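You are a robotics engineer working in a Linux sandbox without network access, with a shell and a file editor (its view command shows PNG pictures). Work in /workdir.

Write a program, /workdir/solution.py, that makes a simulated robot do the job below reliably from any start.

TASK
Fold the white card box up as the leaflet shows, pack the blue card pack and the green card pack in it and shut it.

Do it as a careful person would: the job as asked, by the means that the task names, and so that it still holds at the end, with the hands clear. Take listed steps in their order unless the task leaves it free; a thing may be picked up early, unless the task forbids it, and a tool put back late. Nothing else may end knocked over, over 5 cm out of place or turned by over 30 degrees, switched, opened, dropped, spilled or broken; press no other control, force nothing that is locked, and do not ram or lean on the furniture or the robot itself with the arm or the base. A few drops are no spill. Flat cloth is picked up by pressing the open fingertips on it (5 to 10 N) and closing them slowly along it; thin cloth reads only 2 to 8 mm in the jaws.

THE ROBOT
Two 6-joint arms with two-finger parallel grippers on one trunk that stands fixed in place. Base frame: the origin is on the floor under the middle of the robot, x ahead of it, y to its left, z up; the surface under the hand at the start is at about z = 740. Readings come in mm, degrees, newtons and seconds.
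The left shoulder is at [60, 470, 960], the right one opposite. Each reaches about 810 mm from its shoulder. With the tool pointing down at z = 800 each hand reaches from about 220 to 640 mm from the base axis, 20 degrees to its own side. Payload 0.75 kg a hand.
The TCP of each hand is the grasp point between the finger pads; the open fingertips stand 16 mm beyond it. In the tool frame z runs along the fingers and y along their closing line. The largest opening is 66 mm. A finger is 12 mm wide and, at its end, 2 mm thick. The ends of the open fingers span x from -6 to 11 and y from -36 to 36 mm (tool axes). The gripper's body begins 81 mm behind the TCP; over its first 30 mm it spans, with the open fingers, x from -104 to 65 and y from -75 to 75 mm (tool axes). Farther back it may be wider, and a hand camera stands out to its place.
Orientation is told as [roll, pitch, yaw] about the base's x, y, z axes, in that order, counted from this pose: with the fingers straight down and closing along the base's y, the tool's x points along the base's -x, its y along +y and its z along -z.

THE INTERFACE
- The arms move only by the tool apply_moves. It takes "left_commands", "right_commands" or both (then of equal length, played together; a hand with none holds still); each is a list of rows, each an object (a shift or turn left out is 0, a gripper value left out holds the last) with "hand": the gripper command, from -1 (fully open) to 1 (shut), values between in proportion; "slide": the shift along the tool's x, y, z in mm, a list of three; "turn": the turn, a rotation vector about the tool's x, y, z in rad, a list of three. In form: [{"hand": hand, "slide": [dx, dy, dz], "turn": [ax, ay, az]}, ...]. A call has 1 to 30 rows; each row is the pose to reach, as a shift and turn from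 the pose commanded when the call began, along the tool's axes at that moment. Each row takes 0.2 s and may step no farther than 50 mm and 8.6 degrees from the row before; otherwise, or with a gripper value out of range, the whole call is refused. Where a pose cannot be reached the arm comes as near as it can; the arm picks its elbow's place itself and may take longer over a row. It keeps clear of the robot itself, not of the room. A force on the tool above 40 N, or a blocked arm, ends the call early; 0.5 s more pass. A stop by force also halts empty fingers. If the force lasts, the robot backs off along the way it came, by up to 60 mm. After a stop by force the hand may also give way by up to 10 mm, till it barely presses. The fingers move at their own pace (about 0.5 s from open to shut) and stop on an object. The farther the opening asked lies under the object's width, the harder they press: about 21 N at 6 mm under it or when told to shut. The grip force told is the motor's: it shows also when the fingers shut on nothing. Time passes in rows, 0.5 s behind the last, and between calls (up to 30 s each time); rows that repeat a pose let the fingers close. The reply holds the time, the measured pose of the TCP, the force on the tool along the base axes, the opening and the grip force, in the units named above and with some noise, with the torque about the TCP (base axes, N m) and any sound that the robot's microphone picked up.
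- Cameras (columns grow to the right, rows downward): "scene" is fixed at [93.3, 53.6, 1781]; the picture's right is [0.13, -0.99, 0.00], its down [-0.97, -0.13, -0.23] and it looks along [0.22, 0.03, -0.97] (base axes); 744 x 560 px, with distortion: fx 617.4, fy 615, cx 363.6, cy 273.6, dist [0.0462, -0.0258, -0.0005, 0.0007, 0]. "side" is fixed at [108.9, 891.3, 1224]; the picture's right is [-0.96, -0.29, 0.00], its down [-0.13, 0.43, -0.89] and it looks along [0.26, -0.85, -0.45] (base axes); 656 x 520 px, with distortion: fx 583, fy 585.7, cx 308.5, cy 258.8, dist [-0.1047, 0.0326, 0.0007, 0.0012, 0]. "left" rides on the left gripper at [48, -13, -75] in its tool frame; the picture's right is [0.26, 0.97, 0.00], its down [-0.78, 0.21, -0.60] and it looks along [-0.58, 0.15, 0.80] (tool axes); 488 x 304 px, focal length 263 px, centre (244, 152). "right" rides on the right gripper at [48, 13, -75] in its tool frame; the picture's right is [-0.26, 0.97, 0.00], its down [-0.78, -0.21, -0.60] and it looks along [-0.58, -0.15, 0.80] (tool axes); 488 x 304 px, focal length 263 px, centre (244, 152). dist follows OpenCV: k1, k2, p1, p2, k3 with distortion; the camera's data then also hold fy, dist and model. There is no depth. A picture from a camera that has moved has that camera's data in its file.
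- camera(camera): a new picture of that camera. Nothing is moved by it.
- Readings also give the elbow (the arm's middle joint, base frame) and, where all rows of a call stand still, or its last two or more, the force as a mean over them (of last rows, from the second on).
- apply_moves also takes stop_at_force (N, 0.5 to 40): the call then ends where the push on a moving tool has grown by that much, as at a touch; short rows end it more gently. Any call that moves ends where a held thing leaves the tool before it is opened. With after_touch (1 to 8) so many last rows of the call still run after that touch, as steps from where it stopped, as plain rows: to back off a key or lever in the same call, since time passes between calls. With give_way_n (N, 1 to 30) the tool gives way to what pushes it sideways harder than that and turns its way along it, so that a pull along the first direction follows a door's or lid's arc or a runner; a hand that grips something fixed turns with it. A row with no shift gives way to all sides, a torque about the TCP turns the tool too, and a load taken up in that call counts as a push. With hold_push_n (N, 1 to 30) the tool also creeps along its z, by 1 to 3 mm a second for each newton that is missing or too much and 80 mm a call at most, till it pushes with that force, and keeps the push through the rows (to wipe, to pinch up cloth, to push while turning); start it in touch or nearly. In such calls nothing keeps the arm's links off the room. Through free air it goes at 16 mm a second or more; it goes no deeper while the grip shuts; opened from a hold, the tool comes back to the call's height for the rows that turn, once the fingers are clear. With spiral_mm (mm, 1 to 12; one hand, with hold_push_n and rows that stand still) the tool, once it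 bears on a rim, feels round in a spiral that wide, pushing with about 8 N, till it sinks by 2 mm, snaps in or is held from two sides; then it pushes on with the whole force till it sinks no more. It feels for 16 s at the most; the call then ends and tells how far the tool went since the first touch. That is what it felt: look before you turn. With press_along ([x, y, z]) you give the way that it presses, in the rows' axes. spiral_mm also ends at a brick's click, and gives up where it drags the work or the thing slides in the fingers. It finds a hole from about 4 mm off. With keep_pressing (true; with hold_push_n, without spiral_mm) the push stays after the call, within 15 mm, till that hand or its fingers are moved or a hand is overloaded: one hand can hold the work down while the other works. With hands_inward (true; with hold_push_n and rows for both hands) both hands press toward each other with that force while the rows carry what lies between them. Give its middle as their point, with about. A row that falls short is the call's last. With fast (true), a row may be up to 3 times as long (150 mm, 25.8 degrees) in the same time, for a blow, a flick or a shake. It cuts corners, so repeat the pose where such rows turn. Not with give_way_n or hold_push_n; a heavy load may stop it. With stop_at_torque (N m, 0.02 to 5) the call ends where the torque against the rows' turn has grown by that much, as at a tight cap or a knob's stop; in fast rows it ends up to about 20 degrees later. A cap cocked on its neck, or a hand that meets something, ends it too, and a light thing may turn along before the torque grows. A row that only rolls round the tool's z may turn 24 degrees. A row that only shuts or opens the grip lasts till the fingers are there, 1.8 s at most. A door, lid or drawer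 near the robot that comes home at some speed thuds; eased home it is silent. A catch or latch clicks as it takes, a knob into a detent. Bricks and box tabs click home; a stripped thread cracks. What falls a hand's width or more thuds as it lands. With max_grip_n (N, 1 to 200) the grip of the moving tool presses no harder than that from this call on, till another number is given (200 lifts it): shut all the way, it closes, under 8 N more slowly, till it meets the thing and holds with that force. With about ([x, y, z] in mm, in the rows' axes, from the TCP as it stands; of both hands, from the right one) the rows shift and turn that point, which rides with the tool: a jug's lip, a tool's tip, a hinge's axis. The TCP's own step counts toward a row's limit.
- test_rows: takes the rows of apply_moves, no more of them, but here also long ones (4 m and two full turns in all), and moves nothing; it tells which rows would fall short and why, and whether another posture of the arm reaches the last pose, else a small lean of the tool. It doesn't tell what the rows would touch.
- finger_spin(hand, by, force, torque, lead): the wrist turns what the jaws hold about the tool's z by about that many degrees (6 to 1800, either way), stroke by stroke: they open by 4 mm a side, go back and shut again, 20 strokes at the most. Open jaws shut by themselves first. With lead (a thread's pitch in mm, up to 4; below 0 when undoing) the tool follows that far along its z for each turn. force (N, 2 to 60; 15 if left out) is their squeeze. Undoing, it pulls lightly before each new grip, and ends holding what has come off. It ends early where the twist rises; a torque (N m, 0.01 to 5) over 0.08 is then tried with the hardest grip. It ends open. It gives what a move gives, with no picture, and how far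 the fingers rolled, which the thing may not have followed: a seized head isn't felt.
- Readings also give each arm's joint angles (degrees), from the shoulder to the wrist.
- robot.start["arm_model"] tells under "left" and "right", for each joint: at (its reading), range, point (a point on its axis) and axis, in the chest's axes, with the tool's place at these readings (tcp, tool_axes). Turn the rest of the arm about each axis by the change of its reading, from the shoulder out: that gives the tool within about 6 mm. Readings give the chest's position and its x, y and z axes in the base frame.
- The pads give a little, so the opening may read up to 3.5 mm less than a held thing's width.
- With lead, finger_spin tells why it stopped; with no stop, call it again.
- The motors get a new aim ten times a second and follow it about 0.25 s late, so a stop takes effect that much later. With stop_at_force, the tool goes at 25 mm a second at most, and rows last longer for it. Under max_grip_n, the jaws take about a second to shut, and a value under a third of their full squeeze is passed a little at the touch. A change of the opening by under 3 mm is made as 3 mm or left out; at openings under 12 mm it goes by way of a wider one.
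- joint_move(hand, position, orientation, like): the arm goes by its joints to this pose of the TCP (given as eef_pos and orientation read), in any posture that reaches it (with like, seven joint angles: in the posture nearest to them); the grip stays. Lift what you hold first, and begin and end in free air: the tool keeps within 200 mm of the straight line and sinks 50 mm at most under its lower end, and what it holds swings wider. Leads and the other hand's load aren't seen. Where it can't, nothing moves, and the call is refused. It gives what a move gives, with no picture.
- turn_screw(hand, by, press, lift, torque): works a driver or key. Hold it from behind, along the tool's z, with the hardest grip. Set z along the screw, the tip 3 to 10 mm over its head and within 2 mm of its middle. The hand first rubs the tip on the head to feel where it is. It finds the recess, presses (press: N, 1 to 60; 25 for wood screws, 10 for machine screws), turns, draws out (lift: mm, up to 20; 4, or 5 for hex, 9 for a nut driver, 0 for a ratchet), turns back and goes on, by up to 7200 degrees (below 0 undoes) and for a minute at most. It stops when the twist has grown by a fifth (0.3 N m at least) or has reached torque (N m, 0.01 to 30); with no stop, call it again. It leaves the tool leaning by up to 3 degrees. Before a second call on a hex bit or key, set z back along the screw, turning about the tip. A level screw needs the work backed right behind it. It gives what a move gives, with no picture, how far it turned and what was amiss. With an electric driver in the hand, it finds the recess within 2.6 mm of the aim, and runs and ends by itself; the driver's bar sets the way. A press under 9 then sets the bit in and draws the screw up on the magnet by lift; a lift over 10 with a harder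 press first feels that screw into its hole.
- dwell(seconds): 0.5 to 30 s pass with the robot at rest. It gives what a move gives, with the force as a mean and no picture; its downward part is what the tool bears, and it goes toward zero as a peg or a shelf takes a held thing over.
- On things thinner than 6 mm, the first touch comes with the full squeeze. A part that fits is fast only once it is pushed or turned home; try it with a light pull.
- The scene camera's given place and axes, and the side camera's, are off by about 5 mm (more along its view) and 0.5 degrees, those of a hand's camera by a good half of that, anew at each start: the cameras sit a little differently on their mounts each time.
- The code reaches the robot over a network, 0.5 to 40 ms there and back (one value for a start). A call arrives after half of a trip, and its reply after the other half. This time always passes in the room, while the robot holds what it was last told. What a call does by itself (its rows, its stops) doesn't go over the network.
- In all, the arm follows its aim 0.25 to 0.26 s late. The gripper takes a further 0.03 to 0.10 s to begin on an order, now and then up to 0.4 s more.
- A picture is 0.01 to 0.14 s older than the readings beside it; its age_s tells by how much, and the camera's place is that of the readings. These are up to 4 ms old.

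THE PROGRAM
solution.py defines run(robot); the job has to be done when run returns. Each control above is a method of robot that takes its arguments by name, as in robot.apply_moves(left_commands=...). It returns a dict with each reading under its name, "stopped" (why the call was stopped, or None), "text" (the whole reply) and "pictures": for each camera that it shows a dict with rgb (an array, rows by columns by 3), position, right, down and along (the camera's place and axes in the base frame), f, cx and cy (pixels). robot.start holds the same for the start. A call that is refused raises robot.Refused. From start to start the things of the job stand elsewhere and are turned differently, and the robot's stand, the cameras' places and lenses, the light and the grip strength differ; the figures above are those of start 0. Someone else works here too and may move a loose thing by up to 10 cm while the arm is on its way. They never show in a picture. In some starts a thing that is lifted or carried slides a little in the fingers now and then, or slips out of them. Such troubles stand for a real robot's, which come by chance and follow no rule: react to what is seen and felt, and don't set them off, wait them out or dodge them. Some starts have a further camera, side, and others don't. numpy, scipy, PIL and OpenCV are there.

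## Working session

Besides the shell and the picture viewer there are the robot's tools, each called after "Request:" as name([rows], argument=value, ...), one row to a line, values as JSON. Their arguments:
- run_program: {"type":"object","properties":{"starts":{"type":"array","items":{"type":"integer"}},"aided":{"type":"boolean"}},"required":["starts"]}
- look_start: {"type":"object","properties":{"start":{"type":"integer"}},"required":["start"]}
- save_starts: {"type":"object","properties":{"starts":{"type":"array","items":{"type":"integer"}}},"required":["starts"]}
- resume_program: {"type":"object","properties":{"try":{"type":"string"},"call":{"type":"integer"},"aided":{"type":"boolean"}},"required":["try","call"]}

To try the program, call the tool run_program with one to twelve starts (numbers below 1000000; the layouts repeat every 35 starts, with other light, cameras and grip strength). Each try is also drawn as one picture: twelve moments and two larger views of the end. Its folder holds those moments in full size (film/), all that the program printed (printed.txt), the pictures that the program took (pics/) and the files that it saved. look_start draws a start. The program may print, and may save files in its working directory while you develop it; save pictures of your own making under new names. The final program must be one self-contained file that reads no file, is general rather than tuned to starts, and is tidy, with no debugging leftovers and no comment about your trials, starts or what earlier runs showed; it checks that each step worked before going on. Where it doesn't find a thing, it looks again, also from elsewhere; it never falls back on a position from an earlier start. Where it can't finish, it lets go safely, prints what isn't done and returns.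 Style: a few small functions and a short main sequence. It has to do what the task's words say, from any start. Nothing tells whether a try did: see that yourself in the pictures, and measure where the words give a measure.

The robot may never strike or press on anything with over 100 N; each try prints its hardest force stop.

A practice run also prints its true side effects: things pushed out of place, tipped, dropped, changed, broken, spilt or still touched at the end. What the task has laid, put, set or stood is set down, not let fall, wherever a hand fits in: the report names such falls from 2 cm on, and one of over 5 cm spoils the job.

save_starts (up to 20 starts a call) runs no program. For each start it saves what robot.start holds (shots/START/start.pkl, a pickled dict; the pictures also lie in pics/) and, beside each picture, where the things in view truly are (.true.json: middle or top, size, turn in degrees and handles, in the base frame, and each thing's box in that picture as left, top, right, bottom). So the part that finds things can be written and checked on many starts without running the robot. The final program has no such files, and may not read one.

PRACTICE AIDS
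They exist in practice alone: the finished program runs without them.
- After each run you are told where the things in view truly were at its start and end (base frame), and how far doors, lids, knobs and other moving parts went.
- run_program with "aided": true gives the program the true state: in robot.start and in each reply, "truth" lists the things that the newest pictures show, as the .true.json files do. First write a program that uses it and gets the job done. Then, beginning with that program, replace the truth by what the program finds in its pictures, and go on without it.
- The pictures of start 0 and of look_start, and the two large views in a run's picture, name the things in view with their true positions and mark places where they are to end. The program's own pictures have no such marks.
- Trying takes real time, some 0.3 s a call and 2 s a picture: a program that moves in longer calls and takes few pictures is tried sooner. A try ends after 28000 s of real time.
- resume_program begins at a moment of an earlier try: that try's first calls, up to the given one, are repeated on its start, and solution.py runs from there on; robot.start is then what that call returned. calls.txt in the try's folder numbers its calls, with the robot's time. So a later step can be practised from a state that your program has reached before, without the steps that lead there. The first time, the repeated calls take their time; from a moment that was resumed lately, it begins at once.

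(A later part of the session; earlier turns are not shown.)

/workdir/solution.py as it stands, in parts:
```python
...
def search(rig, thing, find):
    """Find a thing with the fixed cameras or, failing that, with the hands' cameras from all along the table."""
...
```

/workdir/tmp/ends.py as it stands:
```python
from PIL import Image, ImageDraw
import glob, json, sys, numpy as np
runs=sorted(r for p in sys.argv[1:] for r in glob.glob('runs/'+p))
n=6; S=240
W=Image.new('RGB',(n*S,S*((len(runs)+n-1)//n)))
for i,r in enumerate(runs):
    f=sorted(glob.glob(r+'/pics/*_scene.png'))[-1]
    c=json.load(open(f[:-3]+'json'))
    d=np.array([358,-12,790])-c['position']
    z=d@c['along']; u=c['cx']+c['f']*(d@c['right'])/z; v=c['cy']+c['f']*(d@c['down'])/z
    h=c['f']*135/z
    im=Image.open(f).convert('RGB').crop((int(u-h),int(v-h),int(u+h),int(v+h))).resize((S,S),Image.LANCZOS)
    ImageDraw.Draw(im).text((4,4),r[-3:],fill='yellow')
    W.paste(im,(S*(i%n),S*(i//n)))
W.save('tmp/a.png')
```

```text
truly, at the start (base frame, mm): white card box middle [332.0, 73.0, 741.0], turned 32.0 degrees; blue card pack middle [307.0, -254.0, 748.0], turned -117.0 degrees; white card box inside top [331.0, 74.0, 743.0], turned 32.0 degrees; green card pack middle [472.0, 370.0, 748.0], turned -110.0 degrees; white card box right back ear middle [377.0, 219.0, 741.0], turned to 0.0 degrees (shut 90.0, open 0.0); white card box left front ear middle [288.0, -73.0, 741.0], turned to -0.0 degrees (shut 90.0, open 0.0); white card box right lid wing middle [311.0, 302.0, 741.0], turned to 0.0 degrees (shut 90.0, open 0.0); white card box left side middle [234.0, 11.0, 741.0], turned to -0.0 degrees (shut 90.0, open 0.0); white card box back wall middle [277.0, 160.0, 741.0], turned to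 -0.0 degrees (shut 90.0, open 0.0); white card box right side middle [430.0, 134.0, 741.0], turned to -0.0 degrees (shut 90.0, open 0.0); white card box front wall middle [387.0, -15.0, 741.0], turned to -0.0 degrees (shut 90.0, open 0.0); white card box lid middle [225.0, 243.0, 741.0], turned to -0.0 degrees (shut 90.0, open 0.0); white card box wall top middle [405.0, -42.0, 741.0], turned to -0.0 degrees (shut 90.0, open 0.0); white card box inner wall middle [421.0, -69.0, 741.0], turned to -0.0 degrees (shut 90.0, open 0.0); white card box left back ear middle [181.0, 96.0, 741.0], turned to 0.0 degrees (shut 90.0, open 0.0); white card box lid flap middle [176.0, 322.0, 741.0], turned to 0.0 degrees (shut 90.0, open 0.0)
truly, at the end (base frame, mm): white card box middle [351.0, -14.0, 741.0], turned 1.0 degrees; blue card pack middle [391.0, -5.0, 751.0], turned -87.0 degrees; white card box inside top [351.0, -12.0, 743.0], turned 1.0 degrees; green card pack middle [320.0, -9.0, 751.0], turned -88.0 degrees; corner carton middle [660.0, -455.0, 762.0], turned -94.0 degrees; wax tin middle [660.0, -350.0, 767.0], turned -79.0 degrees; chalk tub middle [740.0, 530.0, 777.0], turned -96.0 degrees; staple carton middle [660.0, -240.0, 762.0], turned -103.0 degrees; white card box wall top middle [353.0, -85.0, 799.0], turned to 93.5 degrees (shut 90.0, open 0.0); paste tub middle [760.0, -450.0, 777.0], turned -82.0 degrees; white card box front wall middle [353.0, -88.0, 771.0], turned to 89.5 degrees (shut 90.0, open 0.0); white card box inner wall middle [353.0, -81.0, 770.0], turned to 85.8 degrees (shut 90.0, open 0.0); white card box lid flap middle [353.0, -77.0, 774.0], turned to 87.5 degrees (shut 90.0, open 0.0); eyelet carton middle [760.0, -340.0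, 762.0], turned -88.0 degrees
truly, parts that move: white card box right back ear turns from 90 (shut) to 0 (open) degrees: 0 at the start, -7.1 to 172 on the way, 92.1 at the end; white card box left front ear turns from 90 (shut) to 0 (open) degrees: -0 at the start, -6.2 to 172 on the way, 89.6 at the end; white card box right lid wing turns from 90 (shut) to 0 (open) degrees: 0 at the start, 0 to 149.9 on the way, 89.3 at the end; white card box left side turns from 90 (shut) to 0 (open) degrees: -0 at the start, -0 to 137.8 on the way, 89.6 at the end; white card box back wall turns from 90 (shut) to 0 (open) degrees: -0 at the start, -1.3 to 90.5 on the way, 88.3 at the end; white card box right side turns from 90 (shut) to 0 (open) degrees: -0 at the start, -0 to 138.2 on the way, 89.6 at the end; white card box front wall turns from 90 (shut) to 0 (open) degrees: -0 at the start, -0 to 90.7 on the way, 89.5 at the end; white card box lid turns from 90 (shut) to 0 (open) degrees: -0 at the start, -2.2 to 92 on the way, 92 at the end
The box is folded, packed and shut.

start 727: the program ran to its end; ended at 1085 s after 423 calls; force stops 0; side effects: none; picture: runs/087_start727/film.png
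truly, at the start (base frame, mm): white card box middle [386.0, 5.0, 741.0], turned 27.0 degrees; blue card pack middle [431.0, -319.0, 748.0], turned 172.0 degrees; white card box inside top [386.0, 7.0, 743.0], turned 27.0 degrees; green card pack middle [298.0, 470.0, 748.0], turned 76.0 degrees; white card box lid middle [294.0, 184.0, 741.0], turned to -0.0 degrees (shut 90.0, open 0.0); white card box back wall middle [339.0, 97.0, 741.0], turned to -0.0 degrees (shut 90.0, open 0.0); white card box right lid wing middle [385.0, 235.0, 741.0], turned to 0.0 degrees (shut 90.0, open 0.0); white card box left lid wing middle [200.0, 139.0, 741.0], turned to 0.0 degrees (shut 90.0, open 0.0); white card box right back ear middle [443.0, 147.0, 741.0], turned to 0.0 degrees (shut 90.0, open 0.0); white card box left back ear middle [238.0, 41.0, 741.0], turned to 0.0 degrees (shut 90.0, open 0.0); white card box lid flap middle [251.0, 267.0, 741.0], turned to 0.0 degrees (shut 90.0, open 0.0); white card box left front ear middle [330.0, -137.0, 741.0], turned to -0.0 degrees (shut 90.0, open 0.0); white card box left side middle [284.0, -48.0, 741.0], turned to -0.0 degrees (shut 90.0, open 0.0); white card box right side middle [489.0, 58.0, 741.0], turned to -0.0 degrees (shut 90.0, open 0.0); white card box front wall middle [434.0, -87.0, 741.0], turned to -0.0 degrees (shut 90.0, open 0.0); white card box wall top middle [449.0, -115.0, 741.0], turned to -0.0 degrees (shut 90.0, open 0.0)
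truly, at the end (base frame, mm): white card box middle [356.0, -16.0, 741.0], turned 0.0 degrees; blue card pack middle [391.0, -17.0, 751.0], turned -90.0 degrees; white card box inside top [356.0, -14.0, 743.0], turned 0.0 degrees; green card pack middle [324.0, -7.0, 751.0], turned 91.0 degrees; white card box wall top middle [357.0, -87.0, 799.0], turned to 93.4 degrees (shut 90.0, open 0.0); corner carton middle [760.0, -455.0, 762.0], turned -94.0 degrees; white card box front wall middle [357.0, -90.0, 771.0], turned to 89.5 degrees (shut 90.0, open 0.0); white card box inner wall middle [357.0, -83.0, 770.0], turned to 85.8 degrees (shut 90.0, open 0.0); wax tin middle [760.0, -350.0, 767.0], turned -79.0 degrees; white card box lid flap middle [357.0, -79.0, 771.0], turned to 86.7 degrees (shut 90.0, open 0.0); white card box left front ear middle [300.0, -87.0, 771.0], turned to 89.6 degrees (shut 90.0, open 0.0)
truly, parts that move: white card box lid turns from 90 (shut) to 0 (open) degrees: -0 at the start, -0.1 to 92.4 on the way, 92.4 at the end; white card box back wall turns from 90 (shut) to 0 (open) degrees: -0 at the start, -0.8 to 90.5 on the way, 88.3 at the end; white card box right lid wing turns from 90 (shut) to 0 (open) degrees: 0 at the start, 0 to 149.3 on the way, 88.9 at the end; white card box left lid wing turns from 90 (shut) to 0 (open) degrees: 0 at the start, 0 to 149.5 on the way, 88.9 at the end; white card box right back ear turns from 90 (shut) to 0 (open) degrees: 0 at the start, -3.9 to 172 on the way, 92.4 at the end; white card box left back ear turns from 90 (shut) to 0 (open) degrees: 0 at the start, -8.2 to 172 on the way, 92.8 at the end; white card box lid flap turns from 90 (shut) to 0 (open) degrees: 0 at the start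, -0.6 to 117.3 on the way, 86.7 at the end; white card box left front ear turns from 90 (shut) to 0 (open) degrees: -0 at the start, -8.2 to 172 on the way, 89.6 at the end
The box is folded, packed and shut.

start 734: the program ran to its end; ended at 1058 s after 412 calls; force stops 0; side effects: none; picture: runs/087_start734/film.png
truly, at the start (base frame, mm): white card box middle [400.0, 32.0, 741.0], turned 18.0 degrees; blue card pack middle [364.0, -252.0, 748.0], turned 95.0 degrees; white card box inside top [399.0, 34.0, 743.0], turned 18.0 degrees; green card pack middle [347.0, 419.0, 748.0], turned -106.0 degrees; white card box lid middle [337.0, 223.0, 741.0], turned to -0.0 degrees (shut 90.0, open 0.0); white card box left front ear middle [322.0, -99.0, 741.0], turned to -0.0 degrees (shut 90.0, open 0.0); white card box back wall middle [368.0, 130.0, 741.0], turned to -0.0 degrees (shut 90.0, open 0.0); white card box right lid wing middle [434.0, 259.0, 741.0], turned to 0.0 degrees (shut 90.0, open 0.0); white card box lid flap middle [308.0, 312.0, 741.0], turned to -0.0 degrees (shut 90.0, open 0.0); white card box right back ear middle [478.0, 164.0, 741.0], turned to 0.0 degrees (shut 90.0, open 0.0); white card box left lid wing middle [237.0, 194.0, 741.0], turned to 0.0 degrees (shut 90.0, open 0.0); white card box front wall middle [432.0, -66.0, 741.0], turned to -0.0 degrees (shut 90.0, open 0.0); white card box wall top middle [443.0, -97.0, 741.0], turned to -0.0 degrees (shut 90.0, open 0.0); white card box left side middle [290.0, -4.0, 741.0], turned to -0.0 degrees (shut 90.0, open 0.0); white card box inner wall middle [453.0, -127.0, 741.0], turned to -0.0 degrees (shut 90.0, open 0.0); white card box left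 back ear middle [259.0, 91.0, 741.0], turned to 0.0 degrees (shut 90.0, open 0.0)
truly, at the end (base frame, mm): white card box middle [354.0, -20.0, 741.0], turned 1.0 degrees; blue card pack middle [392.0, -13.0, 751.0], turned 90.0 degrees; white card box inside top [354.0, -18.0, 743.0], turned 1.0 degrees; green card pack middle [322.0, -12.0, 751.0], turned -89.0 degrees; white card box wall top middle [356.0, -91.0, 799.0], turned to 92.3 degrees (shut 90.0, open 0.0); white card box front wall middle [356.0, -94.0, 771.0], turned to 89.5 degrees (shut 90.0, open 0.0); white card box inner wall middle [355.0, -87.0, 771.0], turned to 87.0 degrees (shut 90.0, open 0.0); white card box lid flap middle [355.0, -82.0, 775.0], turned to 87.9 degrees (shut 90.0, open 0.0); corner carton middle [760.0, -455.0, 762.0], turned -94.0 degrees; wax tin middle [760.0, -350.0, 767.0], turned -79.0 degrees
truly, parts that move: white card box lid turns from 90 (shut) to 0 (open) degrees: -0 at the start, -0 to 91.2 on the way, 91.2 at the end; white card box left front ear turns from 90 (shut) to 0 (open) degrees: -0 at the start, -4.6 to 172 on the way, 89.6 at the end; white card box back wall turns from 90 (shut) to 0 (open) degrees: -0 at the start, -0.6 to 90.5 on the way, 88.6 at the end; white card box right lid wing turns from 90 (shut) to 0 (open) degrees: 0 at the start, 0 to 149.8 on the way, 89.1 at the end; white card box lid flap turns from 90 (shut) to 0 (open) degrees: -0 at the start, -0.1 to 118.1 on the way, 87.9 at the end; white card box right back ear turns from 90 (shut) to 0 (open) degrees: 0 at the start, -5.7 to 172 on the way, 92.4 at the end; white card box left lid wing turns from 90 (shut) to 0 (open) degrees: 0 at the start, 0 to 147.2 on the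 way, 88.2 at the end; white card box front wall turns from 90 (shut) to 0 (open) degrees: -0 at the start, -0 to 90.6 on the way, 89.5 at the end
The box is folded, packed and shut.
```

```bash
cd /workdir && cp solution.py old/final_v11.py && cat > tmp/reps.py <<'E'
import glob,os,re,sys
for r in sorted(glob.glob('runs/'+sys.argv[1])):
    calls=[l.split() for l in open(r+'/calls.txt')]
    pics=sorted(os.path.basename(p)[:-4] for p in glob.glob(r+'/pics/*.png'))
    hand=[p for p in pics if re.search('left|right',p) and int(p[:3])>100]
    print(r[-3:],len(calls),'dwell',sum(c[-1]=='dwell' for c in calls),'joint',sum(c[-1]=='joint_move' for c in calls),'scene',sum('scene' in p for p in pics),hand)
E
python3 tmp/ends.py '086_*'; python3 tmp/reps.py '086_*'
```

```text
Traceback (most recent call last):
AttributeError: '_idat' object has no attribute 'fileno'

During handling of the above exception, another exception occurred:

Traceback (most recent call last):
  File "/workdir/tmp/ends.py", line 15, in <module>
    W.save('tmp/a.png')
    ~~~~~~^^^^^^^^^^^^^
ValueError: cannot write empty image
```

View /workdir/tmp/a.png

```bash
cd /workdir && python3 tmp/ends.py '087_*'; python3 tmp/reps.py '087_*'; cmp solution.py runs/087_start734/solution.py && echo same file; grep -cE 'note\(|show\(|truth|open\(.*\.(json|pkl|png)' solution.py
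```

```text
448 400 dwell 21 joint 2 scene 29 ['386_right', '396_right', '402_left', '411_left']
466 400 dwell 21 joint 2 scene 28 ['385_right', '396_right', '402_left', '412_left']
478 434 dwell 21 joint 4 scene 32 ['398_right', '407_right', '413_left', '429_left', '439_left']
486 401 dwell 21 joint 2 scene 29 ['388_right', '397_right', '403_left', '412_left']
496 400 dwell 21 joint 2 scene 28 ['386_right', '396_right', '402_left', '411_left']
588 410 dwell 21 joint 2 scene 29 ['395_right', '406_right', '412_left', '422_left']
606 413 dwell 21 joint 2 scene 30 ['401_right', '410_right', '416_left', '425_left']
700 395 dwell 21 joint 2 scene 28 ['384_right', '393_right', '399_left', '408_left']
712 407 dwell 21 joint 2 scene 29 ['394_right', '405_right', '411_left', '420_left']
719 404 dwell 21 joint 2 scene 29 ['391_right', '400_right', '406_left', '416_left']
727 423 dwell 21 joint 2 scene 32 ['408_right', '417_right', '423_left', '433_left']
734 412 dwell 21 joint 2 scene 30 ['399_right', '408_right', '414_left', '424_left']
same file
0
```

View /workdir/tmp/a.png

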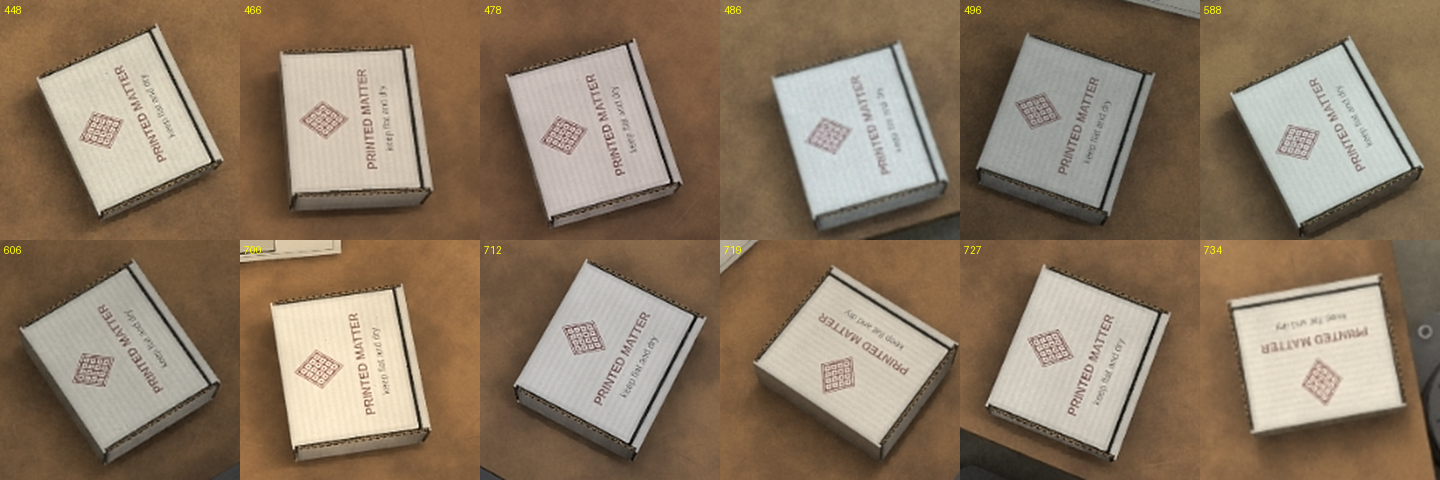

